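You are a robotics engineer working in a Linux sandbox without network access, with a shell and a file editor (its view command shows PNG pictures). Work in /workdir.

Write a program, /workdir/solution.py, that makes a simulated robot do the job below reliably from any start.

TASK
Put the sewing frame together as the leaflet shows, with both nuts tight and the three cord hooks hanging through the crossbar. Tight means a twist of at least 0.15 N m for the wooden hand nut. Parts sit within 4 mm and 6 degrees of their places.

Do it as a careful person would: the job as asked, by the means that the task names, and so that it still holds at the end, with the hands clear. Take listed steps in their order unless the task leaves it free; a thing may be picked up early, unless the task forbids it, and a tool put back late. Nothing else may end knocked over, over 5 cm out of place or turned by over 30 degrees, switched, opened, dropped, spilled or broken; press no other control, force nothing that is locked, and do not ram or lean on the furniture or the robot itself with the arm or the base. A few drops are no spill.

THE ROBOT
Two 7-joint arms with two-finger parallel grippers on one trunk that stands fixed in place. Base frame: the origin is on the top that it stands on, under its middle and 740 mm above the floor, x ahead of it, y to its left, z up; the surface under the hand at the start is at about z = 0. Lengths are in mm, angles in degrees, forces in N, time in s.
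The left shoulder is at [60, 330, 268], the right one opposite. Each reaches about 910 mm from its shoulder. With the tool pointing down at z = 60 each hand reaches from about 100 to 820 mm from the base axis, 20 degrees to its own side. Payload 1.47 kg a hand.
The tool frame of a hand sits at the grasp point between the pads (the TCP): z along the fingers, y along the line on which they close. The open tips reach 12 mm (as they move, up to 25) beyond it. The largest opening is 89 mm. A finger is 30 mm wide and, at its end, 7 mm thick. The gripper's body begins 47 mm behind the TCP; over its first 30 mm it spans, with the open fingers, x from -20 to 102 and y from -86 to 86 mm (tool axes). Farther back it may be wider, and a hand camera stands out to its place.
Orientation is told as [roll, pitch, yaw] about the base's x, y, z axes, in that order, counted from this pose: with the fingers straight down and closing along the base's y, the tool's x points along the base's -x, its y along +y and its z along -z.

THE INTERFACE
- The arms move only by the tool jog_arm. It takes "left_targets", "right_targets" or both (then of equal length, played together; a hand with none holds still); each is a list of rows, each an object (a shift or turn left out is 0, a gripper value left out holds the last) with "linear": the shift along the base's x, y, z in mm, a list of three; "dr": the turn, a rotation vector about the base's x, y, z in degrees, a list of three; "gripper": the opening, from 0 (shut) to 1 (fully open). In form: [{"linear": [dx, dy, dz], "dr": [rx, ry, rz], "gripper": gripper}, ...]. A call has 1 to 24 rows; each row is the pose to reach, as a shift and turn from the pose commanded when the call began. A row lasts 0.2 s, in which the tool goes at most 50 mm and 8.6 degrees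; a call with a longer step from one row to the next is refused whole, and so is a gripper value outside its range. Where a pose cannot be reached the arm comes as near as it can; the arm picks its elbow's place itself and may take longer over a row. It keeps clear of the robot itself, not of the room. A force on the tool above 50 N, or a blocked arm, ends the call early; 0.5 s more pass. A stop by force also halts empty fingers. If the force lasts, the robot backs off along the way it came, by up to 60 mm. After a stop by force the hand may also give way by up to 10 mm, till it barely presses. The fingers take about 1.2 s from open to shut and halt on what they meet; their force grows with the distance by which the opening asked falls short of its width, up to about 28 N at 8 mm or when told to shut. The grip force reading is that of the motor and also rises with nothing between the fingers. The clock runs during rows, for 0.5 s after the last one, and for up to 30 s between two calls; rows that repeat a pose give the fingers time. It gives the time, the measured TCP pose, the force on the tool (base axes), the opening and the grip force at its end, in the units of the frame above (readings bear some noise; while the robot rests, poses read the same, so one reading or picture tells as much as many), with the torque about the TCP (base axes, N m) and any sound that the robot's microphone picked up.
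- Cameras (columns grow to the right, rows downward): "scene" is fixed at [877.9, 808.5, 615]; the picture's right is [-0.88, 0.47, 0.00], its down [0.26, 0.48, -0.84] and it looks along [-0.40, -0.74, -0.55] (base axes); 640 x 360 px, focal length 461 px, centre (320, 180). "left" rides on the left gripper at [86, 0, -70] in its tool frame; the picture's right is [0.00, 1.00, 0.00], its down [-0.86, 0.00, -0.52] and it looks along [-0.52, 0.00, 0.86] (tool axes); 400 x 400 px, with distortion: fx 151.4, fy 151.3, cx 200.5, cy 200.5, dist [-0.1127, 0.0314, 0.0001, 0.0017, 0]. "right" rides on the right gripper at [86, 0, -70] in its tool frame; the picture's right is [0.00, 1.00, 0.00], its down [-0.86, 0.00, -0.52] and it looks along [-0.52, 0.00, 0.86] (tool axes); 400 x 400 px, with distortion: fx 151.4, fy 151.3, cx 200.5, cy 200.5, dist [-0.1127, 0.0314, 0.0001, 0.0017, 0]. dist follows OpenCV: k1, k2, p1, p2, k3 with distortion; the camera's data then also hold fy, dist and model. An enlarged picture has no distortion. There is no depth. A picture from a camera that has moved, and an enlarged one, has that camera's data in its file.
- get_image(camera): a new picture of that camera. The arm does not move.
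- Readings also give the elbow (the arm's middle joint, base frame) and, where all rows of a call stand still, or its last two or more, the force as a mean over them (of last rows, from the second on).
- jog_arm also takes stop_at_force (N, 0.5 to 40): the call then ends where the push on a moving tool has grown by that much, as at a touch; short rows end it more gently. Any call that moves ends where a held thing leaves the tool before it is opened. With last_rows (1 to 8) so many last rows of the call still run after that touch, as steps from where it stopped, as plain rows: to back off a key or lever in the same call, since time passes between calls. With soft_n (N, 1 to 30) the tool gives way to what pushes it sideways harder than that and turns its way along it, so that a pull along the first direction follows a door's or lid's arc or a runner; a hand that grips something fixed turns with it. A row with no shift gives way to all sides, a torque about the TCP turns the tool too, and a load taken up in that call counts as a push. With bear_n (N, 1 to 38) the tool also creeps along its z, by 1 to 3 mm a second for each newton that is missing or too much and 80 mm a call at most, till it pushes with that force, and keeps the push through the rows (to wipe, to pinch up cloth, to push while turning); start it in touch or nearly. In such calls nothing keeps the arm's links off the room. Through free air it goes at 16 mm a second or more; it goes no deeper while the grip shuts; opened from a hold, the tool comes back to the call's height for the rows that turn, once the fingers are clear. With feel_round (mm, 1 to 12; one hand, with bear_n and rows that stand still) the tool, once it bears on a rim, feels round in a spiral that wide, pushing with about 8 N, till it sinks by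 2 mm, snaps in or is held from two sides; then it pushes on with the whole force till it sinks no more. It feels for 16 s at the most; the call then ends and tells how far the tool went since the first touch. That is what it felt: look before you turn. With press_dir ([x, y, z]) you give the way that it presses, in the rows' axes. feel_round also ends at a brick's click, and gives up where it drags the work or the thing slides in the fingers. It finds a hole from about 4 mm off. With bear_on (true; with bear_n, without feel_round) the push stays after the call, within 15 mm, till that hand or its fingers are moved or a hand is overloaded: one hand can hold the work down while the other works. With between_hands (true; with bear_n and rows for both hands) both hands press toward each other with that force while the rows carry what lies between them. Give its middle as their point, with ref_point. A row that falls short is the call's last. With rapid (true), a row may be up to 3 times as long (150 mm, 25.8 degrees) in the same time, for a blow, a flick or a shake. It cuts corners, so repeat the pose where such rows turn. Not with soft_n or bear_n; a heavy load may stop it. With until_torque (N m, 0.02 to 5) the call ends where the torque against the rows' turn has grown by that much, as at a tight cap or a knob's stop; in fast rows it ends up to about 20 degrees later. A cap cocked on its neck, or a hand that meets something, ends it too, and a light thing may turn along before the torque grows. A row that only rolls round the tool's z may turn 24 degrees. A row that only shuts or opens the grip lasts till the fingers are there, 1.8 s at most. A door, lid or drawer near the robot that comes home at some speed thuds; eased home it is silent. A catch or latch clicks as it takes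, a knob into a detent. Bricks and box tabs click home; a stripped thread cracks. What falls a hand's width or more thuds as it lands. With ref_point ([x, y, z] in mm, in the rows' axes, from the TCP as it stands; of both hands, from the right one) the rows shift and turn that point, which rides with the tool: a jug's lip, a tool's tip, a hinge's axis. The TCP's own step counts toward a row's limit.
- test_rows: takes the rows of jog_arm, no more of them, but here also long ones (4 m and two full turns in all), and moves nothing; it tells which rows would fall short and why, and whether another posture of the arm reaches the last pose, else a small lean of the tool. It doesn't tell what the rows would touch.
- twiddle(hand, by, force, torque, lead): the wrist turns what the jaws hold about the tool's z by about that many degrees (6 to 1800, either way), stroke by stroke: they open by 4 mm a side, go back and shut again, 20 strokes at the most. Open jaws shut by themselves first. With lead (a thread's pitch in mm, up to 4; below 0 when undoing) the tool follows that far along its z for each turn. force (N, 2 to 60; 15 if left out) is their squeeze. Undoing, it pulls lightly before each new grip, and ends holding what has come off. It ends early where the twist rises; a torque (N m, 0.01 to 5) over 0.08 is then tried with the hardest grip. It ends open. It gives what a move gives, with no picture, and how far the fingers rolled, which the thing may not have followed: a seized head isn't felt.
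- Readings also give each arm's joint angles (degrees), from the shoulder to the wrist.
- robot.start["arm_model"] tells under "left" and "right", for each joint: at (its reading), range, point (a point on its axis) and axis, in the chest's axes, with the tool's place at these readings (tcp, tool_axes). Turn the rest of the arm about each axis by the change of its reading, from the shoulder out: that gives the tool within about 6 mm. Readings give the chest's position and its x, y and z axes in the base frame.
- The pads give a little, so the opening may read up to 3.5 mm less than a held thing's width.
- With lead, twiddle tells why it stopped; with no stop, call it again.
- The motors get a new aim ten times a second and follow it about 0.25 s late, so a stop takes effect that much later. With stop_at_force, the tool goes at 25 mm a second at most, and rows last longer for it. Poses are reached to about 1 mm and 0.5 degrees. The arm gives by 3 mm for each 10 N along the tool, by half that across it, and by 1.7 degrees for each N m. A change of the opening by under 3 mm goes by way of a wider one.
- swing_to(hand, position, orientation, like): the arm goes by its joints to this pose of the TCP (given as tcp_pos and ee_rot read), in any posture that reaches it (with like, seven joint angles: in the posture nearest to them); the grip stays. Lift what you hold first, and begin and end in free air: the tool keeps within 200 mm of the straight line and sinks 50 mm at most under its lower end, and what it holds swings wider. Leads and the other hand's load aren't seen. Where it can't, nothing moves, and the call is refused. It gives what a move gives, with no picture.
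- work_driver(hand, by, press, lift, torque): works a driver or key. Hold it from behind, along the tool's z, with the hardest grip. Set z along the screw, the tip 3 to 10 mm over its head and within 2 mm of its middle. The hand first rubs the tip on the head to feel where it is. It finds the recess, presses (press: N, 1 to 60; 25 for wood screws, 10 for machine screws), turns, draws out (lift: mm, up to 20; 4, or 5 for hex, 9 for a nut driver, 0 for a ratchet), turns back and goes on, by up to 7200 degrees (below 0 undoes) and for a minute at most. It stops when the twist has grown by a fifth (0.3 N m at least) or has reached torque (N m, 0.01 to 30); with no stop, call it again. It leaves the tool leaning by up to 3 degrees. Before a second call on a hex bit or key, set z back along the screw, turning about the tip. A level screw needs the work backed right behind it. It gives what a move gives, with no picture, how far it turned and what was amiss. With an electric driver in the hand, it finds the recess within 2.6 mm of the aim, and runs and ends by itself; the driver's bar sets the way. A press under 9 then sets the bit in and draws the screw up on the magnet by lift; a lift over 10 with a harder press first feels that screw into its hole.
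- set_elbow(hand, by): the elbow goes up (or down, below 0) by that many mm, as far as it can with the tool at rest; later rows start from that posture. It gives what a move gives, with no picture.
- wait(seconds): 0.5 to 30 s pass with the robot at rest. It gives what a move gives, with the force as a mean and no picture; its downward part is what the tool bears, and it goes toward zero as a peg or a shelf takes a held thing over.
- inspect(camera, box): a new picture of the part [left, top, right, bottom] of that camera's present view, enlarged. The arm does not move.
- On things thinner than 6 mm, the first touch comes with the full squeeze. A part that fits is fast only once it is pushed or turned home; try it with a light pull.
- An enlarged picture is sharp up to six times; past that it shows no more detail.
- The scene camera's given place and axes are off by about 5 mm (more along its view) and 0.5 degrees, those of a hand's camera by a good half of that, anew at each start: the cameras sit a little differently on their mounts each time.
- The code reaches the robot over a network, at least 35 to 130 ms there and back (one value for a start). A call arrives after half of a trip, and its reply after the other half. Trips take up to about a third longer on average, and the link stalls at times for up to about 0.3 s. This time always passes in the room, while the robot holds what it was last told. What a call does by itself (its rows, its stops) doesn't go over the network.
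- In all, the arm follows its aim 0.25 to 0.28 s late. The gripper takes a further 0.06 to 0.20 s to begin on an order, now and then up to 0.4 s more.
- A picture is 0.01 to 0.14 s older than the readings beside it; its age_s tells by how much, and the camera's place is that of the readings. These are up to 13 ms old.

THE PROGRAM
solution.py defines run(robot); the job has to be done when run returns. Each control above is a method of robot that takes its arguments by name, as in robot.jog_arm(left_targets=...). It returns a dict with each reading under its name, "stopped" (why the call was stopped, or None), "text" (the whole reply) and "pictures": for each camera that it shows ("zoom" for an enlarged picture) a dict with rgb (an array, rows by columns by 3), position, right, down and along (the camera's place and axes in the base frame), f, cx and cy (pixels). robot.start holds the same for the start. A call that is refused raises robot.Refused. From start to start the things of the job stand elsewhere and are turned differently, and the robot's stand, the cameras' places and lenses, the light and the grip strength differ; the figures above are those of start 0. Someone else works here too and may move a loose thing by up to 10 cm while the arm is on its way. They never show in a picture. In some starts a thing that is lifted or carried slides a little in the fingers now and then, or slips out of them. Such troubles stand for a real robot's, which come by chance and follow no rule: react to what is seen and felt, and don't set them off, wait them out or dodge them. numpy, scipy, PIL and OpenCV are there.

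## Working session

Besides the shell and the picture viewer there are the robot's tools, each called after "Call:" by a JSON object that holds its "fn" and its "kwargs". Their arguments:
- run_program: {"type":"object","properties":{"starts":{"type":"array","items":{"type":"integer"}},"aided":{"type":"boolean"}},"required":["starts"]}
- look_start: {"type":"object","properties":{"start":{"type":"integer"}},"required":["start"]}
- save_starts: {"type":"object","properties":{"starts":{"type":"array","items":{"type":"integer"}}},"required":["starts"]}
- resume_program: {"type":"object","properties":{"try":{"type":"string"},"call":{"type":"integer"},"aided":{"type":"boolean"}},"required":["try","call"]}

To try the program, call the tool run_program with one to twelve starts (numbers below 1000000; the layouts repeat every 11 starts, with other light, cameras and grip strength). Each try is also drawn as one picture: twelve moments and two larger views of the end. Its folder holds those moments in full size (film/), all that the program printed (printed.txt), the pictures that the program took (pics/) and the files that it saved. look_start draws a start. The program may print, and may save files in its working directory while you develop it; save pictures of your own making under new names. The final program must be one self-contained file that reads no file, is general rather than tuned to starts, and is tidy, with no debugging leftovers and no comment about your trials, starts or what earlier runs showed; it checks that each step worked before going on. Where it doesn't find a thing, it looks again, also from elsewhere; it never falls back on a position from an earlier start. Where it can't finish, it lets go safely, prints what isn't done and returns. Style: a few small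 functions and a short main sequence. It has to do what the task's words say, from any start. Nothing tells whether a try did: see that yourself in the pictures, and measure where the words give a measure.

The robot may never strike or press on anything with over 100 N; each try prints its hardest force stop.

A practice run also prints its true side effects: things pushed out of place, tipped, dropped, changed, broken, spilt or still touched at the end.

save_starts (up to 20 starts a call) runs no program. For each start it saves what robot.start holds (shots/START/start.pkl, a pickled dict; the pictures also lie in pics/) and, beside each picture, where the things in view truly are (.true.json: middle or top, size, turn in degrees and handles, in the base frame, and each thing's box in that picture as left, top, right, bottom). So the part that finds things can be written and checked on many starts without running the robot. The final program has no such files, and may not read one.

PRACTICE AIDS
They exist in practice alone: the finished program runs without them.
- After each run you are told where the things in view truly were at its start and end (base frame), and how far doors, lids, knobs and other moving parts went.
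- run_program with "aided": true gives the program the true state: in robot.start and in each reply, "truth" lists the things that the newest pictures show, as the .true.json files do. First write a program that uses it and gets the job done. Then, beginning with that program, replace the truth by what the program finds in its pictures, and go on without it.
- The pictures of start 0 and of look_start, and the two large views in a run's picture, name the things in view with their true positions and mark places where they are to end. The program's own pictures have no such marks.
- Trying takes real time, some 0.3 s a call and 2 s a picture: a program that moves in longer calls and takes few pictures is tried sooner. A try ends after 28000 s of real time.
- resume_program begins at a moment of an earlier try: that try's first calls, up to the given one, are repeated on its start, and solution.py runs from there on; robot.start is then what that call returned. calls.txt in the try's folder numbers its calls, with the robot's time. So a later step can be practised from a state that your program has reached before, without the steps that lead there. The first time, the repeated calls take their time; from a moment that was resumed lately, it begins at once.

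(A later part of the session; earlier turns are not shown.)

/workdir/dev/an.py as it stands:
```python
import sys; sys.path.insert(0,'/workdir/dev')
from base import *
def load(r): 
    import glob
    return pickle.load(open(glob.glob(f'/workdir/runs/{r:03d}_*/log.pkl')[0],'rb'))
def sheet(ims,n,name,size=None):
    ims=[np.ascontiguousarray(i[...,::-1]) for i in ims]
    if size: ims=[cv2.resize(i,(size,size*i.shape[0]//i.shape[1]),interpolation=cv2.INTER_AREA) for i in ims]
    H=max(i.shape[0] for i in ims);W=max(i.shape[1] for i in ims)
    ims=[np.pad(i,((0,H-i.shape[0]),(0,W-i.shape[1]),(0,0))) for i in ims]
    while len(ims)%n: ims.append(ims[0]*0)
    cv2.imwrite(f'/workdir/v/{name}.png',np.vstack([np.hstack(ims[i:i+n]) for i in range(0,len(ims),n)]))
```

```bash
cd /workdir/dev && sed -n 1,420p p3_job.py
```

```text
# ---------------------------------------------------------------- the bench

@dataclass(eq=False)
class Part:
    kind: Kind
    pose: np.ndarray
    seated: bool = False
    lost: bool = False
    home: np.ndarray = None     # where it was last picked up

    def corners(self):
        return box(self.kind.size)

    def filling(self):
        size = np.array(self.kind.size)
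        ticks = [np.linspace(low, low + 1, int(length / 15) + 2) for low, length in zip((-0.5, -0.5, 0), size)]
        return np.array(list(product(*ticks))) * size

    def heights(self, points, margin):
        """The height of its top under each point, or 0."""
        corners = placed(self.pose, self.corners())
        flat = pose(self.pose[:3, 3], yaw_of(self.pose))
        outline, local = placed(inv(flat), corners)[:, :2], placed(inv(flat), points)[..., :2]
        over = np.all((local > outline.min(axis=0) - margin) & (local < outline.max(axis=0) + margin), axis=-1)
        return over * corners[:, 2].max()


COUNTS = {BED: 1, BAR: 1, RACK: 1, HOOK: 3, STAND: 1, POST: 2, STRIP: 1, COLLAR: 2, NUT: 2}
HOLDERS = {POST: STAND, HOOK: RACK}
CONTENTS = {holder: kind for kind, holder in HOLDERS.items()}


def detect(view, kind, z, centre, half, guesses=()):
    """Scores and poses of what looks like a kind of part near a point, the surest first."""
    cell = 2.5 if kind is BED else 1.5 if half > 60 else 1.0
    around = rim(rectangle(kind.size[0] + 24, kind.size[1] + 24), BOARD_TOP - z, gap=10)[:, :3]
    turns = np.linspace(-1, 1, 7) * 300 / norm(kind.size[:2]) if kind.period else [0]
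    nearby = [pose((x, y, 0), turn) for x, y, turn in product((-cell, 0, cell), (-cell, 0, cell), turns)]
    swept = [T for score, T in sweep(view, kind, z, centre, half, cell) if score > kind.least]
    found = []
    for T in [T for T in [*guesses, *swept] if has_tint(view, kind, T)][:8]:
        T = best_of([view], kind.edges, T @ np.array(nearby), 0.8)
        T = refine([view], kind.edges, T, (5, 5, 0, 0, 0, 5 if kind.period else 0), (1.5, 0.7, 0.4))
        red, green, _ = view.sample(view.project(placed(T, around))).T
        if agreement([view], kind.edges, T) > 0.55:
            found.append((match([view], kind.edges, [T], 0.4)[0] + 0.2 * np.mean(green > red), T))
    return sorted(found, key=lambda f: -f[0])


class Bench:
    """The two hands and what is known of the things before them."""

    def __init__(self, robot):
        self.hands = [Hand(robot, side) for side in ("left", "right")]
        self.scene = Overlook(robot)
        self.parts, self.active = [], None

    def of(self, kind, seated=None):
        return [p for p in self.parts if p.kind is kind and seated in (None, p.seated)]

    @property
    def bed(self):
        return self.of(BED)[0]

    def lift_needed(self, hand, T, margin, opening=None, ignoring=None):
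        """How far a hand at pose T would have to rise to stand above everything near it."""
        points = placed(T, hand.outline(opening))
        tops = [p.heights(points, margin) for p in self.parts if p not in (hand.part, ignoring) and not p.lost]
        return (np.max([*tops, np.zeros(len(points))], axis=0) - points[:, 2]).max()

    def travel(self, hand, goal, opening=None):
        """Take a hand to a pose, over everything on the way."""
        self.use(hand)
        start = hand.aim
        step = step_to(start, goal)
        step[5] += 360 * round((180 + wrapped(yaw_of(goal) - 180) - hand.yaw() - step[5]) / 360)
        count = int(max(norm(step[:2]) / 25, abs(step[5]) / 7)) + 1
        way = [nudged(start, step * i / count) for i in range(count)] + [goal]
        if count > 1:
            gap = 25 if hand.part else 15
            floor = 50 + gap - min(placed(T, hand.outline())[:, 2].min() - T[2, 3] for T in (start, goal))
            z = np.array([max(T[2, 3] + max(self.lift_needed(hand, T, 20, FULL_OPENING) + gap, 0), floor) for T in way])
            apart = abs(np.subtract.outer(range(count + 1), range(count + 1)))
            way = [raised(T, top - T[2, 3]) for T, top in zip(way, (z - 20 * np.maximum(apart - 1, 0)).max(axis=1))]
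        hand.go(*way, goal, pace=35, opening=opening)

    def hover(self, hand, goal, opening=None):
        """Take a hand to a pose, or as far above it as it takes to stay clear."""
        self.travel(hand, raised(goal, max(self.lift_needed(hand, goal, 15, FULL_OPENING) + 12, 0)), opening)

    def use(self, hand):
        """Only one hand at a time is over the work."""
        if self.active is not hand:
            self.park()
            self.active = hand

    def park(self):
        hand = self.active
        if hand:
            self.travel(hand, tool_pose((390, 400 * hand.sign, 340), 180))
            hand.swing(hand.pose()[:3, 3])
            self.active = None

    def get_ready(self):
        for hand in self.hands:
            hand.rise(360)
        for hand in sorted(self.hands, key=lambda h: -h.sign * h.aim[1, 3]):
            hand.swing((420, 330 * hand.sign, 360))

    def is_vacant(self, part, T):
        """Whether a part could stand at pose T without being inside another."""
        spine = placed(T, [(0, y * part.kind.size[1], part.kind.size[2] / 2) for y in (-0.3, 0, 0.3)])
        others = [p for p in self.parts if p is not part and not p.lost and p.kind is not HOLDERS.get(part.kind)
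                  and all(hand.part is not p for hand in self.hands)]
        return part.seated or part.kind is BED or not any((p.heights(spine, 5) > T[2, 3] + 3).any() for p in others)

    def survey(self):
        """Find every part, looking from further places while some are missing."""
        for x, y, z in [(420, 330, 360), (470, 190, 340), (400, 230, 330), (500, 400, 300)]:
            views = []
            for hand in self.hands:
                hand.go(tool_pose((x, y * hand.sign, z), 180))
                for centre in [(450, hand.sign * 110, 20), (450, hand.sign * 370, 20)]:
                    view = hand.look(placed(pose(centre), box((340, 400, 0))), 0)
                    views.append((hand, view, centre))
            for kind in COUNTS:
                self.enlist(kind, views)
            missing = [kind.name for kind, count in COUNTS.items() if len(self.of(kind)) < count]
            if not missing:
                return
        raise Trouble("not found: " + ", ".join(missing))

    def enlist(self, kind, views):
        """Enter the parts of a kind that the views show and that an enlarged picture bears out."""
        count, holders = COUNTS[kind], self.of(HOLDERS.get(kind))
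        if len(self.of(kind)) == count or kind in HOLDERS and not holders:
            return
        found = [(score, T, hand) for hand, view, centre in views
                 for score, T in (detect(view, kind, kind.rest, holders[0].pose[:3, 3], 80) if holders else
                                  detect(view, kind, kind.rest, centre, 250))]
        for _, T, hand in sorted(found, key=lambda f: -f[0])[:2 * count + 4]:
            part = Part(kind, T)
            if holders:
                part.pose = T @ pose(yaw=wrapped(yaw_of(holders[0].pose), 180))
                if not holders[0].heights(T[:3, 3], -5):
                    continue
            if len(self.of(kind)) < count and self.is_vacant(part, T) and self.sight(hand, part, 20):
                self.parts.append(part)
                if kind in CONTENTS:
                    self.enlist(CONTENTS[kind], views)
                    if not self.of(CONTENTS[kind]):
                        self.parts.remove(part)

    def look(self, eye, part, points, margin):
        """An enlarged picture of points on a part, with what is known to stand in the way."""
        view = eye.look(points, margin)
        for hand in self.hands:
            if hand.part:
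                hand.part.pose = hand.pose() @ hand.grasp
        view.solids = [solid for hand in self.hands for solid in hand.solids()]
        view.solids += [(p.pose, corners) for p in self.parts if p is not part and not p.lost for corners in p.kind.solid]
        view.own = part.kind.solid if part.kind in (POST, HOOK) else []
        return view

    def sight(self, hand, part, within):
        """Look for a part near where it was; tells whether it was seen, and notes its pose."""
        kind, T = part.kind, part.pose
        view = self.look(hand, part, placed(T, part.corners()), within + 5)
        found = [F for score, F in detect(view, kind, T[2, 3], T[:3, 3], within + norm(kind.size[:2]) / 2 + 8, [T])
                 if score > 0.45 and norm(F[:2, 3] - T[:2, 3]) < 1.5 * within and self.is_vacant(part, F)]
        if not found:
            return False
        F = found[0] @ pose(yaw=kind.period * round(wrapped(yaw_of(T) - yaw_of(found[0])) / kind.period)
                            if kind.period else yaw_of(T) - yaw_of(found[0]))
        self.note(part, F)
        return True

    def note(self, part, T):
        """Enter a part's new pose; what is built on the bed goes along with it."""
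        for other in self.parts:
            if part.kind is BED and other.seated:
                other.pose = T @ inv(part.pose) @ other.pose
        part.pose, part.lost = T, False

    def locate(self, hand, part, yaw=180.0, height=70.0):
        """Measure a part's pose from above it, searching for it if it is not where it was."""
        for _ in range(3):
            if not part.lost:
                self.hover(hand, tool_pose(placed(part.pose, UP * (part.kind.size[2] + height)), yaw))
                if self.sight(hand, part, 15):
                    return
            self.search(hand, part)
        raise Trouble(f"the {part.kind.name} cannot be made out")

    def search(self, hand, part):
        """Find a part that was moved or dropped: on the board, on the table or on the bed."""
        kind, last, part.lost = part.kind, part.pose[:2, 3], True
        levels = [kind.rest] if kind is BED else {kind.rest, 0, BOARD_TOP, BOARD_TOP + BED_TOP}
        for aside in [(0, 0), (60, -70), (-30, 70), (0, -220), (0, 220)]:
            centre = np.r_[last + aside, BOARD_TOP]
            self.hover(hand, tool_pose(hand.within_reach(centre + UP * 270), 180))
            view = self.look(hand, part, placed(pose(centre), box((240, 240, 0)) * (1.6 if kind is BED else 1)), 40)
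            found = [f for z in levels for f in detect(view, kind, z, centre, 200) if self.is_vacant(part, f[1])]
            for _, T in sorted(found, key=lambda f: -f[0])[:3]:
                if self.pin_down(hand, part, T):
                    return
        raise Trouble(f"the {kind.name} is nowhere to be seen")

    def pin_down(self, hand, part, T):
        """Measure height and tilt of a part that seems to be at pose T, from two sides."""
        kind, views = part.kind, []
        for yaw in (135, 225):
            self.hover(hand, tool_pose(hand.within_reach(placed(T, UP * kind.size[2]) + UP * 110), yaw))
            views.append(self.look(hand, part, placed(T, part.corners()), 30))
        if kind is not BED:
            T = best_of(views, kind.edges, [pose(shift) @ T for shift in product(range(-12, 13, 2), repeat=3)], 1.0)
            T = refine(views, kind.edges, T, (5, 5, 5, 3, 3, 5 if kind.period else 0))
        if match(views, kind.edges, [T], 0.4)[0] < 0.45 and kind is not BED or not has_tint(views[0], kind, T):
            return False
        if T[2, 2] > np.cos(np.radians(2.5)):
            T = pose(T[:3, 3], yaw_of(T))
        self.note(part, T)
        return True

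    def calibrate(self, hand):
        """Find the camera's error on its mount from views of the bed taken from three sides."""
        for _ in range(3):
            self.locate(hand, self.bed, height=170)
            views, row = [], placed(self.bed.pose, (ROW_X, 0, BED_TOP))
            for yaw, height in [(90, 150), (180, 80), (270, 150), (180, 260)]:
                self.hover(hand, tool_pose(row + UP * height, yaw))
                views.append(hand.look(placed(self.bed.pose, self.bed.corners())))
                hand.carriers.append(inv(hand.reading()) @ views[-1].told)
            T = fit_mount(views, hand.mount, self.bed.pose)
            if min(agreement([view], BED.top, T) for view in views) > 0.8:
                self.bed.pose = T
                return
            hand.mount[:] = 0
        raise Trouble(f"the {hand.side} camera could not be calibrated")

    def calibrate_scene(self):
        """Find the fixed camera's error from its view of the bed; tells whether that worked."""
        bed = self.bed
        view = self.look(self.scene, bed, placed(bed.pose, bed.corners()), 35)
        for _, T in detect(view, BED, BOARD_TOP, bed.pose[:3, 3], 220)[:1]:
            self.scene.align(refine([view], BED.edges, T, (9, 9, 9, 0.4, 0.4, 0.4)), bed.pose)
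        return agreement([view], BED.top, bed.pose) > 0.7


def fit_mount(views, mount, bed):
    """Set `mount` so that all views agree on one pose of the bed, and give that pose."""
    def errors(values):
        mount[:] = values[:6]
        T = nudged(bed, np.r_[values[6:8], 0, 0, 0, values[8]])
        return np.concatenate([misses(view, T, t) for view, t in zip(views, traces)] + [mount / [4, 4, 4, .5, .5, .5]])

    shifts = [pose((x, y, 0)) @ bed for x, y in product(np.arange(-15, 16, 1.5), repeat=2)]
    starts = [refine([view], BED.top, best_of([view], BED.top, shifts), (9, 9, 9, 1, 1, 2)) for view in views]
    traces = [trace(view, BED.top, T, 0.6) for view, T in zip(views, starts)]
    values = optimize.least_squares(errors, np.r_[mount, 0, 0, 0], loss="soft_l1", f_scale=0.3).x
    errors(values)
    return nudged(bed, np.r_[values[6:8], 0, 0, 0, values[8]])


# ---------------------------------------------------------------- picking up

# For each kind: the height on the part at which the tool's origin stands, the width that is
# gripped, and the turns of the hand against the part that give such a grip.
GRIPS = {STRIP: (36.0, 12, (90, 270)), POST: (190.0, 12, (191, 169, 214, 146)),
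         COLLAR: (26.5, 36, (180, 150, 210, 120, 240, 90, 270)), BAR: (25.0, 26, (90, 270)),
         NUT: (28.0, 34, range(0, 360, 60)), HOOK: (76.0, 20, (101, 259))}


def choose_hand(bench, part, goal):
    """The hand nearer to a part, unless only the other can also reach its place."""
    def strain(hand):
        fetch = hand.reach(placed(part.pose, UP * (part.kind.size[2] + 70)))
        return 20 * max(max(fetch, hand.reach((*goal[:2, 3], 300))) - ARM_SPAN, 0) + fetch + hand.reach(goal[:3, 3]) / 2
    return min(bench.hands, key=strain)


def grip_pose(bench, hand, part):
    """The grip on a part that leaves the hand the most room."""
    height, width, turns = GRIPS[part.kind]
    poses = [part.pose @ tool_pose(UP * height, turn) for turn in turns]
    poses = [T for T in poses if abs(wrapped(yaw_of(T) - 180)) < 125] or poses

    def cost(T):
        crowding = sum(bench.lift_needed(hand, T, margin, width + 18, part) > 0 for margin in (1, 4, 8, 14, 22))
        return 100 * crowding + abs(wrapped(yaw_of(T) - 180 - 5 * hand.sign))
    return min(poses, key=cost)


def pick(bench, hand, part):
    width = GRIPS[part.kind][1]
    for _ in range(4):
        bench.locate(hand, part, 180 if part.lost else yaw_of(grip_pose(bench, hand, part)))
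        grip = grip_pose(bench, hand, part)
        clear = max(placed(part.pose, part.corners())[:, 2].max() + TIP + 4 - grip[2, 3], 5)
        bench.travel(hand, raised(grip, clear), opening=width + 18)
        before = part.pose[:3, 3]
        if not bench.sight(hand, part, 10) or norm(part.pose[:3, 3] - before) > 3:
            continue
        grip[:2, 3] = placed(part.pose, UP * GRIPS[part.kind][0])[:2]
        if not hand.press(grip[:3, 3] - hand.pose()[:3, 3], 6, 4):
            hand.steer((0, 0, 0), grip[:3, 3], 0.6)
            hand.set_fingers(0)
            if abs(hand["width"] - width) < 3.5:
                hand.part, hand.grasp, hand.hold_width = part, inv(hand.pose()) @ part.pose, hand["width"]
                hand.grasp[1, 3], part.home = 0, part.pose
                return draw_out(hand)
            hand.set_fingers(width + 18)
        hand.shift(UP * 50)
    part.lost = True
    raise Trouble(f"the {part.kind.name} could not be gripped")


def draw_out(hand):
    """Lift the held part out of its stand or rack, easing it free where it catches."""
    height = {POST: TENON + 8, HOOK: HOOK_DROP + 6}.get(hand.part.kind, 0)
    start = hand.aim
    for aside in [(0, 0), (0, 0), (1, 0), (-1, 0), (0, 2), (0, -2)]:
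        if not height or not hand.press(start[:3, 3] + (*aside, height) - hand.aim[:3, 3], 8, 3):
            return
        hand.press(np.r_[start[:2, 3] - hand.aim[:2, 3], -3], 8)
    hand.press(start[:3, 3] - hand.aim[:3, 3], 8)
    raise Trouble(f"the {hand.part.kind.name} is caught in its holder")


def fit_held(views, kind, tool, grasp):
    """Score and pose of a held part. It may have slid down, tipped between the pads or swivelled."""
    edges, pads = np.vstack([kind.edges, *kind.hidden]), tool @ pose((0, 0, 18))
    held = inv(pads) @ tool @ grasp
    arm = norm(placed(held, box(kind.size)), axis=1).max()
    slides = [pads @ pose(pitch=turn) @ pose((x, 0, z)) @ held for z, x, turn in product(
        np.arange(-6, 22, 1.5), np.arange(-3, 3.1, 1.5), np.linspace(-1, 1, 21) * min(900 / arm, 20))]
    fits = []
    for slid, T in enumerate([tool @ grasp, best_of(views, edges, slides)]):
        if kind.hidden:
            T = best_of(views, np.vstack(kind.hidden), [T @ pose(yaw=turn) for turn in np.arange(-24, 24.1, 2)], 0.4)
        spread = (1, 0.5, 1.5 * slid, 0.15, 100 / arm, 6 if kind.hidden else 0.3 if kind.period else 0)
        T = refine(views, edges, T, spread, (1.2, 0.7, 0.4), tool)
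        fits.append((match(views, edges, [T], 0.4)[0] - 0.05 * slid, T))
    return max(fits, key=lambda fit: fit[0])


def measure_grasp(bench, hand):
    """See how the held part sits in the fingers; gives the score of the fit."""
    part, T = hand.part, hand.pose() @ hand.grasp
    groups = [placed(T, points) for points in part.kind.details or [part.corners()]]
    views = [bench.look(hand, part, points - UP * 5, 16) for points in groups]
    if part.kind in (STRIP, POST):
        views.append(bench.look(bench.scene, part, groups[0], 30))
    score, part.pose = fit_held(views, part.kind, hand.pose(), hand.grasp)
    hand.grasp = inv(hand.pose()) @ part.pose
    return score


# ---------------------------------------------------------------- putting in place

@dataclass
class Place:
    kind: Kind
    y: float                # along the bed's row of holes
    z: float                # of the part's underside, over the bed's underside
    depth: float            # how far the part goes down once it has entered
    part: Part = None


POST_FOOT = BED_TOP - TENON
COLLAR_SEAT = POST_FOOT + SHOULDER
BAR_SEAT = COLLAR_SEAT + COLLAR_HEIGHT
NUT_SEAT = BAR_SEAT + BAR_HEIGHT
POST_TOP = POST_FOOT + POST_LENGTH
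SNUG_TORQUE = 0.32      # N m: twice what the leaflet asks, yet less than would turn the bed


def leaflet_steps():
    pair = (POST_Y, -POST_Y)
    return [Place(STRIP, 0, BED_TOP - GROOVE_DEPTH, GROOVE_DEPTH),
            *[Place(POST, y, POST_FOOT, TENON) for y in pair],
            *[Place(COLLAR, y, COLLAR_SEAT, POST_TOP - COLLAR_SEAT) for y in pair],
            Place(BAR, 0, BAR_SEAT, POST_TOP - BAR_SEAT),
            *[Place(NUT, y, NUT_SEAT, POST_TOP - NUT_SEAT) for y in pair[::-1]],
            *[Place(HOOK, y, NUT_SEAT - HOOK_DROP, HOOK_DROP) for y in (-SLOT_Y, 0, SLOT_Y)]]


def planned(bench, place):
    return bench.bed.pose @ pose((ROW_X, place.y, place.z))


def post_tip(bench, hand, y):
    """Where the tip of a seated upright is; it leans a little in its hole."""
    upright = bench.bed.pose @ pose((ROW_X, y, POST_FOOT))
    post = min(bench.of(POST), key=lambda p: norm(p.pose[:3, 3] - upright[:3, 3]))
    view = bench.look(hand, post, placed(upright, [UP * SHOULDER, UP * POST_LENGTH]), 16)
    leans = [upright @ pose(pitch=a, roll=b) for a, b in product(np.linspace(-1.2, 1.2, 13), repeat=2)]
    T = refine([view], POST_TIP, best_of([view], POST_TIP, leans, 0.4), (0, 0, 0, 1, 1, 0), (0.8, 0.5, 0.4))
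    return placed(T if agreement([view], POST_TIP, T) > 0.5 else upright, UP * POST_LENGTH)


def held_at(hand, T):
    """The hand's pose that has the held part at pose T, or at a turn of it that is as good."""
    kind = hand.part.kind
    period = {POST: 90, HOOK: 360, COLLAR: 30}.get(kind, kind.period)
    poses = [T @ pose(yaw=turn) @ inv(hand.grasp) for turn in np.arange(0, 360, period)]
    return min(poses, key=lambda P: abs(wrapped(yaw_of(P) - 180)) + 0.2 * abs(wrapped(yaw_of(P) - yaw_of(hand.aim))))


def measure_place(bench, hand, place):
    """Bring the held part near its place, long parts over the plain board, and measure both afresh."""
    aside = {STRIP: (62, 0, 25), POST: (66, 0, 20), BAR: (60, 0, 25), HOOK: (62, 0, 30)}.get(place.kind, (0, 0, 45))
    for _ in range(3):
        bench.hover(hand, held_at(hand, raised(planned(bench, place) @ pose(aside), place.depth)))
        if bench.sight(hand, bench.bed, 8):
            break
        bench.locate(hand, bench.bed, yaw_of(hand.aim), 200)
    measure_grasp(bench, hand)
```

```bash
cd /workdir/dev && sed -n 421,900p p3_job.py; cat rep.py; cat lv.py
```

```text
    goal = planned(bench, place)
    if place.kind in (COLLAR, NUT):
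        goal[:2, 3] = post_tip(bench, hand, place.y)[:2]
    if place.kind is BAR:
        one, two = [post_tip(bench, hand, y) for y in (-POST_Y, POST_Y)]
        goal = pose((*(one + two)[:2] / 2, goal[2, 3]), np.degrees(np.arctan2(one[0] - two[0], two[1] - one[1])))
    if place.kind is HOOK:
        bar = bench.of(BAR)[0]
        if not bench.sight(hand, bar, 8):
            raise Trouble("the crossbar is not on the uprights")
        slot = placed(bar.pose, (0, place.y * np.sign(bar.pose[:3, 1] @ goal[:3, 1]), 0))
        goal = pose((*slot[:2], goal[2, 3]), yaw_of(goal) + wrapped(yaw_of(bar.pose) - yaw_of(goal), 180))
    return goal


def height_over(hand, goal):
    """How far the highest corner of the held part's underside is above its goal."""
    return placed(hand.pose() @ hand.grasp, hand.part.corners()[::2])[:, 2].max() - goal[2, 3]


def lower(bench, hand, goal, depth, left):
    """Lower the held part, which enters `depth` above its goal; tells whether it got within `left` of it."""
    bench.travel(hand, held_at(hand, raised(goal, depth + 16)))
    hand.steer(hand.grasp[:3, 3], goal[:3, 3] + UP * (depth + 16), 0.5)
    for force in (5, 8, 11):
        hand.press(-UP * (height_over(hand, goal) + 6), force, 2.5)
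        if height_over(hand, goal) < left:
            return True
    hand.press(UP * (depth + 16 - height_over(hand, goal)), 15, 4)
    return False


def enter(bench, hand, place, offsets):
    """Try the held part in its place, measuring afresh and aiming a little aside after each miss."""
    for offset in offsets:
        goal = measure_place(bench, hand, place)
        if lower(bench, hand, goal @ pose((*offset, 0)), place.depth, place.depth - 4 if place.kind is NUT else 2.5):
            return goal
    raise Trouble(f"the {place.kind.name} does not go into its place")


def turn_back(hand, point, yaw):
    """With open fingers, stand upright at a point over the nut and turn by whole flats to near this yaw."""
    hand.aim, now = hand.pose(), hand.yaw()
    hand.go(*[tool_pose(point, turn) for turn in np.linspace(now, yaw + wrapped(now - yaw, 60), 4)])


def snug(hand):
    """Turn the nut on slowly, so that the loose bed stays put; tells whether the twist came up."""
    hand.set_fingers(0)
    rows = [{"dr": [0, 0, -0.75 * (i + 1)]} for i in range(24)]
    tight = False
    for _ in range(2):
        growth = max(SNUG_TORQUE - hand["torque"][2], 0.05)
        tight = tight or "torque" in str(hand.call("jog_arm", **{f"{hand.side}_targets": rows}, until_torque=growth))
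    hand.let_go()
    return tight


def tighten(hand, goal):
    """Run the nut down its thread, half a turn at a time, until it drags; then twist it tight."""
    height = height_over(hand, goal)
    hand.let_go()
    for stroke in range(24):
        point = placed(goal, UP * (GRIPS[NUT][0] + max(height - stroke * PITCH / 2, 0)))
        turn_back(hand, point, 255)
        if hand.call("twiddle", hand=hand.side, by=180, lead=PITCH, torque=0.05):
            turn_back(hand, point, 200)
            if snug(hand):
                return turn_back(hand, point, 180)
    raise Trouble("the hand nut does not draw tight")


def seat_error(bench, hand, place, part, goal):
    """Look at a part that was put at a goal; gives its height over that, or None if it is not there."""
    kind = part.kind
    eyes = [hand, bench.scene] if kind in (STRIP, POST) else [hand]
    views = [bench.look(eye, part, placed(goal, part.corners()), 20) for eye in eyes]
    turns = np.arange(0, 60, 4) if kind is NUT else [0]
    fits = []
    for doubt, heights in [(0, [0]), (0.1, np.arange(3, place.depth + 3))]:
        T = best_of(views, kind.edges, [goal @ pose(UP * z, turn) for z, turn in product(heights, turns)])
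        T = refine(views, kind.edges, T, (2, 2, 0.3, 1, 1, 3 if kind.period else 0))
        fits.append((match(views, kind.edges, [T], 0.4)[0] - doubt, T))
    score, part.pose = max(fits, key=lambda fit: fit[0])
    return part.pose[2, 3] - goal[2, 3] if score > 0.35 else None


def confirm(bench, hand, place, part, goal):
    """Make sure that a part sits in its place, with a second look from another side if need be."""
    for again in (False, True):
        if again:
            bench.hover(hand, tool_pose(placed(goal, (30, 0, part.kind.size[2] + 70)), 215))
        error = seat_error(bench, hand, place, part, goal)
        if error is not None and error < 2.5:
            part.pose, part.seated, place.part = goal, True, part
            return
    part.lost = error is None
    raise Trouble(f"the {part.kind.name} does not sit in its place")


def assemble(bench, place, offsets):
    """Fetch a part for a place, unless one is in hand, and put it there."""
    hand = bench.active
    if not (hand and hand.part):
        part = min(bench.of(place.kind, seated=False),
                   key=lambda p: norm(p.pose[:2, 3] - planned(bench, place)[:2, 3]) - 1000 * p.lost)
        hand = choose_hand(bench, part, planned(bench, place))
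        pick(bench, hand, part)
    part, goal = hand.part, enter(bench, hand, place, offsets)
    if place.kind is NUT:
        tighten(hand, goal)
    else:
        hand.let_go()
    hand.shift(UP * 55)
    confirm(bench, hand, place, part, goal)


def put_back(bench, hand):
    """Set the held part down where it was picked up."""
    part = hand.part
    depth = {POST: TENON, HOOK: HOOK_DROP}.get(part.kind, 0)
    for _ in range(3):
        if lower(bench, hand, part.home, depth, 12):
            break
        measure_grasp(bench, hand)
    part.pose = part.home
    hand.let_go()
    hand.shift(UP * 55)


def carry_out(bench, place):
    """Do one step of the leaflet, trying again after a mishap."""
    for offsets in [[(0, 0), (0, 0)], [(0, 0), (0, -0.9), (0, 0.9)], [(-0.9, 0), (0.9, 0)],
                    [(0, 0), (-0.9, -0.9), (0.9, 0.9)], [(-0.9, 0.9), (0.9, -0.9)]]:
        try:
            return assemble(bench, place, offsets)
        except Trouble as trouble:
            print(f"Trying again: {trouble}")
            hand = bench.active
            hand.rise(hand.aim[2, 3] + 30)
            if hand.part and place.kind not in HOLDERS:
                put_back(bench, hand)
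    raise Trouble(f"the {place.kind.name} could not be put in its place")


def run(robot):
    bench = Bench(robot)
    bench.get_ready()
    bench.survey()
    for hand in bench.hands[::-1]:
        bench.calibrate(hand)
    bench.park()
    bench.calibrate_scene()
    for place in leaflet_steps():
        carry_out(bench, place)
    bench.park()
import sys,re,glob,numpy as np
run=int(sys.argv[1]); only=sys.argv[2:]
for d in sorted(glob.glob(f'/workdir/runs/{run:03d}_start*'),key=lambda d:int(d.split('start')[1])):
    s=d.split('start')[1]
    if only and s not in only: continue
    out=[];cur=None;odd=[];end=''
    for l in open(d+'/trace.txt'):
        l=l.rstrip()
        if '====' in l: cur=[l.split('====')[1].split()[0][:3],'',0,'']; out.append(cur)
        m=re.search(r'grasp .* ([\d.]+) moved \[(.*?)\](.*TRUE-est \[(.*?)\] yaw (\S+) tilt (\S+))?',l)
        if m:
            mv=np.array(m.group(2).split(),float); te=np.array(m.group(4).split(),float) if m.group(3) else np.zeros(3)
            if float(m.group(1))<0.42 or abs(mv[:3]).max()>2.5 or abs(mv[3:]).max()>4 or abs(te).max()>2.2: odd.append(l)
        if 'lowered False' in l: cur[3]+='F'
        if re.search(r'jog . \[(8|11)\]',l): cur[3]+='!'
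        m=re.search(r'seat .*? (None|[\d.-]+) \[(.*?)\]',l)
        if m and (m.group(1)=='None' or np.abs(np.array(m.group(2).split(),float)[:3]).max()>2.4): odd.append(l)
        if re.search('TROUBLE|MISS|SEARCH|PIN|PUTBACK|scene False|left the tool|leant|blocked|sound|REFUSED|Error',l) and not l.startswith(('<run',' '*4+'raise')): odd.append(l)
        if 'end cpu' in l: end=l.split()[0]
    print('---',s,end,' '.join(f"{a}{d}" for a,b,c,d in out))
    for l in odd[:14]: print('  ',re.sub(r' +',' ',l)[:175])
import sys,pickle,glob
sys.path.insert(0,'/workdir/dev')
from sol import *
from an import sheet
np.set_printoptions(precision=2,suppress=True,linewidth=200)
KINDS={k.name:k for k in COUNTS}
class Log:
    def __init__(s,run,start):
        s.dir=f'/workdir/runs/{run:03d}_start{start}'; s.L=pickle.load(open(s.dir+'/log.pkl','rb')); s.fits=s.L['fits']; s.calls=s.L['calls']
    def view(s,i,mount=None):
        e=s.L['views'][i]; p=dict(e['meta']); p['rgb']=np.ascontiguousarray(cv2.imdecode(e['jpg'],1)[...,::-1])
        last=[x for x in s.L['views'] if x['side']==e['side']][-1]
        v=View(p,last['mount'].copy() if mount is None else mount); v.solids=e.get('solids',[]); v.tool=e['tool']; v.own=e.get('own',[]); v.truth=e.get('truth'); v.side=e['side']; v.index=i
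        if 'held' in e: v.held=e['held']
        return v
    def show(s,idx,name='a',n=5,size=400,overlay=True):
        ims=[]
        for i in idx:
            v=s.view(i); im=v.picture['rgb'].copy(); tag=''
            for t,k,T,vs in s.fits:
                if i in vs and overlay:
                    tag=t+' '+k; v.own=KINDS[k].solid if k in('upright','cord hook') else []; im=draw(v,POST_TIP if k=='tip' else np.vstack([KINDS[k].edges,*(KINDS[k].hidden if t=='grasp' else [])]),T,im)
            cv2.putText(im,f'{i} {tag}',(3,14),0,.5,(255,0,0),1,cv2.LINE_AA); ims.append(im)
        sheet(ims,n,name,size)
def draw(v,edges,T,im=None):
    im=v.picture['rgb'].copy() if im is None else im
    pts,f,a,seen=trace(v,edges,T,.4)
    for u,s in zip(v.project(placed(T,pts)),seen): cv2.circle(im,(int(u[0]*16),int(u[1]*16)),18,(0,0,255) if s else (255,0,255),-1,cv2.LINE_AA,4)
    return im
def D(T):
    e=Rotation.from_matrix(T[:3,:3]).as_euler('xyz',degrees=True); return f"{T[:3,3].round(1)} rpy{e.round(1)}"
def G(T): return D(T@np.diag([-1.,1,-1,1]))
if __name__=='__main__':
    a=sys.argv; Log(int(a[1]),int(a[2])).show([int(x) for x in a[3:]],n=min(5,len(a)-3))
```

```bash
cd /workdir && python dev/rep.py 15 2 4 6 11 15 16; ls runs/015_start2; nproc; cat dev/an.py
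```

```text
--- 2 347.4 fen upr!!F upr col!!F col col col col
    222.4 c142 v64 grasp collar 0.42 moved [ -2.1 -0. -1.6 0. -22.1 -0. ] w 34.8 yaw -0.0 TRUE-est [-0.2 0.9 2.9] yaw 15.0 tilt 0
    240.3 c156 v67 grasp collar 0.74 moved [ 1.3 0.1 -1.8 -0. 21.6 -0. ] w 34.8 yaw -0.1 TRUE-est [1. 0.7 0. ] yaw 14.0 tilt 22
    257.5 c168 v69 seat collar None [-0.5 -0.9 -0. -0. 0.1 -0. ] TRUE-est [ 1.4 1.4 -135. ] yaw 10.0 tilt 0
    260.0 c170 v70 seat collar None [ 0.4 -0.2 -0. 0.1 0. 0. ] TRUE-est [ 0.5 0.8 -135. ] yaw 10.0 tilt 0
    260.0 c170 v70 TROUBLE the collar does not sit in its place
    261.2 c171 v70 SEARCH collar [432.5 137.2 183.5] rpy[ 0.1 0. -0. ]
    286.8 c184 v75 TROUBLE the collar is nowhere to be seen
    288.5 c185 v75 SEARCH collar [432.5 137.2 183.5] rpy[ 0.1 0. -0. ]
    306.5 c195 v80 TROUBLE the collar is nowhere to be seen
    308.0 c196 v80 SEARCH collar [432.5 137.2 183.5] rpy[ 0.1 0. -0. ]
    326.0 c206 v85 TROUBLE the collar is nowhere to be seen
    327.7 c207 v85 SEARCH collar [432.5 137.2 183.5] rpy[ 0.1 0. -0. ]
    345.7 c217 v90 TROUBLE the collar is nowhere to be seen
    347.4 c218 v90 TROUBLE the collar could not be put in its place
--- 4 365.0 fen!!F upr!!F!!F upr!!F!!F!!F upr!!F!!F upr!!F!!F!!F upr!!F!!F
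    168.5 c97 v45 grasp upright 0.44 moved [ 2. 0. -4.1 0. -0.4 -2.3] w 11.4 yaw 2.2 TRUE-est [-3.4 0.2 -4.1] yaw 0.0 tilt 0
    186.3 c112 v49 grasp upright 0.53 moved [-0.5 0.2 0. -0.1 -0.2 0.7] w 11.4 yaw -1.1 TRUE-est [-3.7 0.3 -4.1] yaw -1.0 tilt 0
    200.4 c120 v49 TROUBLE the upright does not go into its place
    203.5 c126 v53 grasp upright 0.5 moved [-1. 0. 0. 0.1 -0.3 -7.4] w 11.4 yaw 7.1 TRUE-est [-3.2 0.1 -3.5] yaw 0.0 tilt 0
    219.3 c139 v57 grasp upright 0.51 moved [-1.2 0.1 0. -0. -0.4 -1.5] w 11.4 yaw 1.4 TRUE-est [-3.3 0.4 -3.8] yaw -6.0 tilt 0
    237.7 c154 v61 grasp upright 0.49 moved [-1.2 -0. 0. 0. -0.4 -1.4] w 11.4 yaw 1.1 TRUE-est [-2.8 0.3 -3.6] yaw -8.0 tilt 0
    249.8 c160 v61 TROUBLE the upright does not go into its place
    252.8 c166 v65 grasp upright 0.5 moved [-0.6 -0. -0. -0.3 -0.2 9.8] w 11.4 yaw -10.0 TRUE-est [-3. 0.3 -3.1] yaw -9.0 tilt 0
    267.0 c177 v69 grasp upright 0.44 moved [ -1. 0.3 -0. 0.3 -0.3 -10.7] w 11.4 yaw 10.3 TRUE-est [-3.5 0.1 -3.5] yaw 1.0 tilt 1
    282.3 c186 v69 TROUBLE the upright does not go into its place
    285.4 c192 v73 grasp upright 0.49 moved [-0.5 -0.1 -0. 0. -0.1 0.9] w 11.4 yaw -1.2 TRUE-est [-2.6 0.5 -2.9] yaw -9.0 tilt 0
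    303.7 c207 v77 grasp upright 0.44 moved [-0.6 -0.1 2.7 0.1 -0.2 -1.1] w 11.4 yaw 0.8 TRUE-est [-3.3 0.4 -3.2] yaw -8.0 tilt 0
    321.8 c222 v81 grasp upright 0.45 moved [-0.1 -0.1 3.1 -0.2 -0.1 6.6] w 11.4 yaw -7.0 TRUE-est [-2.1 0.7 -3.8] yaw -9.0 tilt 0
    332.8 c227 v81 TROUBLE the upright does not go into its place
--- 6 350.2 fen!!F upr! upr upr upr upr upr
    212.2 c124 v53 . jog r [] [433.8, -85.1, 251.6] F [0.0, -0.3, -0.1] stopped in row 6 (right hand): the held thing left the tool; the commanded pose is now the measured one
    213.8 c125 v53 TROUBLE the upright slipped out of the fingers
    215.1 c126 v53 SEARCH upright [435.1 -87.1 62.4] rpy[-0.3 -0.2 -0.2]
    224.6 c132 v56 PIN False upright [525.8 -93.8 16. ] rpy[0. 0. 0.] -> [435.1 -87.1 62.4] rpy[-0.3 -0.2 -0.2] TRUE-est [ 35.4 1.5 -50.4] yaw 3.0 tilt 6
    245.1 c142 v61 PIN False upright [ 448.1 -322.1 16. ] rpy[0. 0. 0.] -> [435.1 -87.1 62.4] rpy[-0.3 -0.2 -0.2] TRUE-est [ 35.4 1.5 -50.4] yaw 3.0 tilt 6
    250.6 c144 v62 TROUBLE the upright is nowhere to be seen
    253.2 c145 v62 SEARCH upright [435.1 -87.1 62.4] rpy[-0.3 -0.2 -0.2]
    264.1 c151 v65 PIN False upright [525.8 -92.3 12. ] rpy[0. 0. 0.] -> [435.1 -87.1 62.4] rpy[-0.3 -0.2 -0.2] TRUE-est [ 35.4 1.5 -50.4] yaw 3.0 tilt 6
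    282.9 c159 v69 TROUBLE the upright is nowhere to be seen
    285.3 c160 v69 SEARCH upright [435.1 -87.1 62.4] rpy[-0.3 -0.2 -0.2]
    307.4 c170 v74 TROUBLE the upright is nowhere to be seen
    310.1 c171 v74 SEARCH upright [435.1 -87.1 62.4] rpy[-0.3 -0.2 -0.2]
    321.2 c177 v77 PIN False upright [525.7 -96. 12. ] rpy[0. 0. 0.] -> [435.1 -87.1 62.4] rpy[-0.3 -0.2 -0.2] TRUE-est [ 35.4 1.5 -50.4] yaw 3.0 tilt 6
    329.4 c181 v79 PIN False upright [525.7 -96.3 16. ] rpy[0. 0. 0.] -> [435.1 -87.1 62.4] rpy[-0.3 -0.2 -0.2] TRUE-est [ 35.4 1.5 -50.4] yaw 3.0 tilt 6
--- 11 299.2 fen!!F upr upr upr upr upr
    96.8 c51 v30 mount scene False [0.0, 0.0, 0.0, 0.0, 0.0, 0.0]
    111.3 c61 v35 grasp fence strip 0.41 moved [ 0.2 -0. 0. -0. 0.7 -0.2] w 12.0 yaw 0.3 TRUE-est [-0.2 -0.7 0.4] yaw 0.0 tilt 0
    124.4 c71 v38 grasp fence strip 0.41 moved [-0.8 -0. 0.2 -0. -2.2 -0.1] w 12.0 yaw 0.6 TRUE-est [0.3 0.6 1.2] yaw 1.0 tilt 3
    154.4 c92 v46 grasp upright 0.39 moved [-0.4 0. -0. 0.1 -0.2 -1.4] w 11.5 yaw 1.7 TRUE-est [ 0.5 -1. 0.3] yaw 0.0 tilt 0
    167.0 c100 v48 seat upright None [-0. -0.4 -0. 0. 0.1 -0. ] TRUE-est [ 0.2 -0.6 0. ] yaw -1.0 tilt 0
    169.4 c103 v50 seat upright None [-0.1 -0.6 -0. -0. 0.2 -0. ] TRUE-est [ 0.2 -0.5 0. ] yaw -1.0 tilt 0
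    169.4 c103 v50 TROUBLE the upright does not sit in its place
    170.8 c104 v50 SEARCH upright [432.5 239.5 20. ] rpy[-0. 0.2 0.1]
    191.9 c114 v55 TROUBLE the upright is nowhere to be seen
    194.7 c115 v55 SEARCH upright [432.5 239.5 20. ] rpy[-0. 0.2 0.1]
    216.3 c125 v60 TROUBLE the upright is nowhere to be seen
    219.1 c126 v60 SEARCH upright [432.5 239.5 20. ] rpy[-0. 0.2 0.1]
    230.2 c132 v63 PIN False upright [307.2 239.2 0. ] rpy[0. 0. 0.] -> [432.5 239.5 20. ] rpy[-0. 0.2 0.1] TRUE-est [ 0.2 -0.5 0. ] yaw -1.0 tilt 0
    248.3 c140 v67 TROUBLE the upright is nowhere to be seen
--- 15 324.8 fen fen fen fen fen
    105.1 c53 v31 MISS l fence strip 10 [537.7 272.7 12. ] 0.1
    107.1 c55 v32 MISS l fence strip 15 [537.7 272.7 12. ] 0.1
    107.1 c55 v32 SEARCH fence strip [537.7 272.7 12. ] rpy[0. 0. 0.1]
    120.1 c61 v35 PIN True fence strip [487.7 218.2 12. ] rpy[0. 0. 3.] -> [487. 218.2 11.3] rpy[0. 0. 3.1] TRUE-est [ 1. -0.2 0.7] yaw 3.0 tilt 0
    142.1 c79 v41 TROUBLE the fence strip could not be gripped
    143.3 c80 v41 SEARCH fence strip [487.2 217.8 11.3] rpy[0. 0. 3.1]
    155.9 c86 v44 PIN True fence strip [487.5 217.8 12. ] rpy[0. 0. 2.9] -> [487.1 218. 11.4] rpy[0. 0. 3.1] TRUE-est [0.9 0. 0.6] yaw 3.0 tilt 0
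    187.3 c110 v52 TROUBLE the fence strip could not be gripped
    188.3 c111 v52 SEARCH fence strip [487.3 218.3 11.4] rpy[0. 0. 3.1]
    201.1 c117 v55 PIN True fence strip [487.4 217.8 12. ] rpy[0. 0. 2.9] -> [487.2 218.2 11.6] rpy[0. 0. 3.] TRUE-est [ 0.8 -0.2 0.4] yaw 3.0 tilt 0
    232.6 c141 v63 TROUBLE the fence strip could not be gripped
    233.6 c142 v63 SEARCH fence strip [487.4 218.1 11.6] rpy[0. 0. 3.1]
    246.4 c148 v66 PIN True fence strip [487.4 217.6 12. ] rpy[0. 0. 2.9] -> [487.3 218.1 11.4] rpy[0. 0. 3.1] TRUE-est [ 0.7 -0.1 0.6] yaw 3.0 tilt 0
    278.2 c172 v74 TROUBLE the fence strip could not be gripped
--- 16 62.9 
    45.6 c31 v23 MISS l upright 20 [329.7 222.7 16. ] -0.2
    62.9 c49 v37 TROUBLE not found: upright
calls.txt
film
film.png
log.pkl
pics
printed.txt
solution.py
trace.txt
2
import sys; sys.path.insert(0,'/workdir/dev')
from base import *
def load(r): 
    import glob
    return pickle.load(open(glob.glob(f'/workdir/runs/{r:03d}_*/log.pkl')[0],'rb'))
def sheet(ims,n,name,size=None):
    ims=[np.ascontiguousarray(i[...,::-1]) for i in ims]
    if size: ims=[cv2.resize(i,(size,size*i.shape[0]//i.shape[1]),interpolation=cv2.INTER_AREA) for i in ims]
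    H=max(i.shape[0] for i in ims);W=max(i.shape[1] for i in ims)
    ims=[np.pad(i,((0,H-i.shape[0]),(0,W-i.shape[1]),(0,0))) for i in ims]
    while len(ims)%n: ims.append(ims[0]*0)
    cv2.imwrite(f'/workdir/v/{name}.png',np.vstack([np.hstack(ims[i:i+n]) for i in range(0,len(ims),n)]))
```

```bash
cd /workdir && cut -c1-210 runs/015_start2/trace.txt | sed -n 1,110p
```

```text
  11.4 c11 v5 sight l frame bed 20 [400.1  25.4  12. ] 0.2
  11.4 c12 v6 sight l crossbar 20 [540.4  25.5  20. ] 0.2
  11.4 c13 v7 sight l hook rack 20 [354.6 270.8  12. ] 0.1
  11.4 c14 v8 sight l cord hook 20 [354.4 270.7  27. ] 0.1
  11.4 c15 v9 sight l cord hook 20 [354.4 315.7  27. ] 0.1
  11.4 c16 v10 sight l cord hook 20 [354.6 225.8  27. ] 0.1
  11.4 c17 v11 sight r stand 20 [ 391.3 -224.5   12. ] 0.1
  11.4 c18 v12 sight r upright 20 [ 391.  -261.9   16. ] 0.1
  11.4 c19 v13 sight l fence strip 20 [539.6 270.8  12. ] 0.2
  11.4 c20 v14 sight r collar 20 [ 515.  -182.1   12. ] -0.0
  11.4 c21 v15 sight r collar 20 [ 515.1 -261.5   12. ] -0.0
  11.4 c22 v16 sight l hand nut 20 [454.4 310.5  12. ] 0.4
  11.4 c23 v17 sight l hand nut 20 [454.6 230.7  12. ] -0.4
  45.8 c30 v22 sight r upright 20 [ 392.  -181.2   16. ] 0.1
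  49.7 c32 v23 sight r frame bed 15 [400.1  22.   12. ] 0.1
  66.0 c40 v27 mount right [-2.16, 1.76, -1.9, -0.36, -0.02, 0.13] [397.5  25.9  12. ] rpy[ 0.   0.  -0.1]
  74.5 c44 v28 sight l frame bed 15 [398.6  25.7  12. ] 0.2
  90.7 c52 v32 mount left [0.14, 0.12, -0.96, -0.33, -0.12, -0.07] [397.3  26.3  12. ] rpy[0.  0.  0.2]
  96.5 c55 v33 mount scene True [1.96, 3.56, -1.53, -0.13, 0.03, 0.0]
  96.5 c55 v33 ==== fence strip 0 [(0, 0), (0, 0)]
 101.5 c57 v34 sight l fence strip 15 [537.1 271.5  12. ] 0.2
 104.4 c59 v35 sight l fence strip 10 [537.4 271.5  12. ] 0.2
 111.1 c63 v36 sight l frame bed 8 [397.4  26.7  12. ] 0.1
 111.1 c65 v38 grasp fence strip 0.67 moved [ 0.2  0.3  0.   0.   0.1 -0.3] w 11.9 yaw 0.5 TRUE-est [ 0.   0.5 -0.3] yaw 0.0 tilt 0
 119.2 c69 v38    . jog l [5] [433.6, 26.3, 74.3] F [0.9, 0.3, 0.1]  
 119.2 c69 v38 lowered True 0.3
 121.5 c73 v40 seat fence strip 0.0 [ 0.7 -0.6  0.   0.2 -0.3  0.1] TRUE-est [-0.   0.9 -0. ] yaw 0.0 tilt 0
 121.5 c73 v40 ==== upright 112.0 [(0, 0), (0, 0)]
 130.1 c77 v41 sight r upright 15 [ 387.6 -178.6   16. ] 0.1
 132.7 c79 v42 sight r upright 10 [ 388.1 -178.8   16. ] 0.1
 146.9 c86 v43 sight r frame bed 8 [397.3  25.7  12. ] -0.1
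 146.9 c89 v46 grasp upright 0.65 moved [-0.  -0.   0.  -0.  -0.1  1.3] w 11.9 yaw -1.2 TRUE-est [0.8 0.8 0.2] yaw 0.0 tilt 0
 156.6 c95 v46    . jog r [5] [432.8, 139.0, 238.2] F [-0.1, -0.3, 0.4]  
 158.0 c96 v46    . jog r [8] [433.2, 138.9, 238.2] F [0.5, 0.7, -0.8]  
 159.6 c97 v46    . jog r [11] [432.8, 139.0, 238.1] F [-0.1, 0.1, 0.9]  
 161.1 c98 v46 lowered False 43.4
 162.9 c100 v47 sight r frame bed 8 [397.2  26.   12. ] -0.1
 162.9 c103 v50 grasp upright 0.68 moved [-0.   0.3 -0.  -0.1 -0.3 -3.1] w 11.9 yaw 2.9 TRUE-est [-0.1  0.9 -0.9] yaw 4.0 tilt 0
 173.9 c108 v50    . jog r [5] [431.3, 139.5, 211.8] F [-0.6, 0.0, 1.3]  
 173.9 c108 v50 lowered True 1.7
 176.3 c112 v52 seat upright -0.1 [-0.5  0.2 -0.1 -0.1  0.1 -0. ] TRUE-est [0.8 0.7 0.1] yaw 0.0 tilt 0
 176.3 c112 v52 ==== upright -112.0 [(0, 0), (0, 0)]
 181.2 c114 v53 sight r upright 15 [ 387.5 -258.8   16. ] 0.1
 183.5 c116 v54 sight r upright 10 [ 387.7 -258.8   16. ] 0.1
 195.7 c122 v55 sight r frame bed 8 [397.6  26.1  12. ] -0.1
 195.7 c125 v58 grasp upright 0.71 moved [-0.3  0.1 -0.   0.  -0.   1.4] w 11.6 yaw -1.3 TRUE-est [0.7 1.  0.5] yaw 0.0 tilt 0
 205.0 c128 v58    . jog r [5] [432.6, -85.4, 208.9] F [0.2, 1.0, 0.6]  
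 205.0 c128 v58 lowered True -0.2
 207.3 c132 v60 seat upright 0.1 [ 0.  -0.   0.1 -0.   0.1  0. ] TRUE-est [ 0.4  0.8 -0.1] yaw 1.0 tilt 0
 207.3 c132 v60 ==== collar 112.0 [(0, 0), (0, 0)]
 210.7 c134 v61 sight r collar 15 [ 512.7 -178.6   12. ] -0.0
 213.1 c136 v62 sight r collar 10 [ 512.7 -178.5   12. ] -0.0
 222.4 c141 v63 sight r frame bed 8 [397.3  25.8  12. ] -0.1
 222.4 c142 v64 grasp collar 0.42 moved [ -2.1  -0.   -1.6   0.  -22.1  -0. ] w 34.8 yaw -0.0 TRUE-est [-0.2  0.9  2.9] yaw 15.0 tilt 0
 222.4 c143 v65 tip 112.0 lean [ 0.2  0.6 -0. ]
 233.6 c150 v65    . jog r [5] [426.1, 139.9, 244.7] F [0.3, 0.2, 0.6]  
 235.0 c151 v65    . jog r [8] [426.2, 139.9, 244.5] F [-0.1, 0.7, 1.4]  
 236.8 c152 v65    . jog r [11] [427.0, 140.2, 244.1] F [0.4, 0.7, 1.2]  
 238.9 c153 v65 lowered False 62.7
 240.3 c155 v66 sight r frame bed 8 [397.1  25.5  12. ] -0.0
 240.3 c156 v67 grasp collar 0.74 moved [ 1.3  0.1 -1.8 -0.  21.6 -0. ] w 34.8 yaw -0.1 TRUE-est [1.  0.7 0. ] yaw 14.0 tilt 22
 240.3 c157 v68 tip 112.0 lean [0. 0. 0.]
 255.2 c165 v68 lowered True -6.3
 256.4 c166 v68    . jog r [] [433.4, 138.2, 200.6] F [0.0, 0.1, 0.0] None {'heard': 'thud'}
 257.5 c168 v69 seat collar None [-0.5 -0.9 -0.  -0.   0.1 -0. ] TRUE-est [   1.4    1.4 -135. ] yaw 10.0 tilt 0
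 260.0 c170 v70 seat collar None [ 0.4 -0.2 -0.   0.1  0.   0. ] TRUE-est [   0.5    0.8 -135. ] yaw 10.0 tilt 0
 260.0 c170 v70 TROUBLE the collar does not sit in its place
 261.2 c171 v70 ==== collar 112.0 [(0, 0), (0, -0.9), (0, 0.9)]
 261.2 c171 v70 SEARCH collar [432.5 137.2 183.5] rpy[ 0.1  0.  -0. ]
 286.8 c184 v75 TROUBLE the collar is nowhere to be seen
 288.5 c185 v75 ==== collar 112.0 [(-0.9, 0), (0.9, 0)]
 288.5 c185 v75 SEARCH collar [432.5 137.2 183.5] rpy[ 0.1  0.  -0. ]
 306.5 c195 v80 TROUBLE the collar is nowhere to be seen
 308.0 c196 v80 ==== collar 112.0 [(0, 0), (-0.9, -0.9), (0.9, 0.9)]
 308.0 c196 v80 SEARCH collar [432.5 137.2 183.5] rpy[ 0.1  0.  -0. ]
 326.0 c206 v85 TROUBLE the collar is nowhere to be seen
 327.7 c207 v85 ==== collar 112.0 [(-0.9, 0.9), (0.9, -0.9)]
 327.7 c207 v85 SEARCH collar [432.5 137.2 183.5] rpy[ 0.1  0.  -0. ]
 345.7 c217 v90 TROUBLE the collar is nowhere to be seen
 347.4 c218 v90 TROUBLE the collar could not be put in its place
 347.4 c218 v90 Traceback (most recent call last):
  File "solution.py", line 1245, in run
    try: _run(_Robot(robot))
         ~~~~^^^^^^^^^^^^^^^
  File "solution.py", line 1165, in run
    carry_out(bench, place)
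    ~~~~~~~~~^^^^^^^^^^^^^^
  File "solution.py", line 1153, in carry_out
    raise Trouble(f"the {place.kind.name} could not be put in its place")
<run_path>.Trouble: the collar could not be put in its place

 347.4 c218 v90 end cpu 56.243140874000005
```

```bash
cd /workdir/dev && python lv.py 15 2 61 62 63 64 65 66 67 68 69 70; grep -n "heard" -r ../runs/015_*/trace.txt | cut -c1-200; sed -n 140,168p ../runs/015_start2/calls.txt | cut -c1-220
```

```text
../runs/015_start2/trace.txt:64: 256.4 c166 v68    . jog r [] [433.4, 138.2, 200.6] F [0.0, 0.1, 0.0] None {'heard': 'thud'}
140 222.4 s jog_arm
141 222.5 s inspect
142 223.4 s inspect
143 223.6 s inspect
144 225.4 s jog_arm
145 226.4 s jog_arm
146 227.4 s jog_arm
147 228.3 s jog_arm
148 229.3 s jog_arm
149 230.3 s jog_arm
150 233.6 s jog_arm
151 235.0 s jog_arm
152 236.8 s jog_arm
153 238.9 s jog_arm
154 240.3 s jog_arm
155 240.3 s inspect
156 241.4 s inspect
157 241.7 s inspect
158 243.5 s jog_arm
159 244.4 s jog_arm
160 245.4 s jog_arm
161 246.4 s jog_arm
162 247.3 s jog_arm
163 248.3 s jog_arm
164 253.6 s jog_arm
165 255.2 s jog_arm
166 256.4 s jog_arm
167 257.5 s jog_arm
168 257.6 s inspect
```

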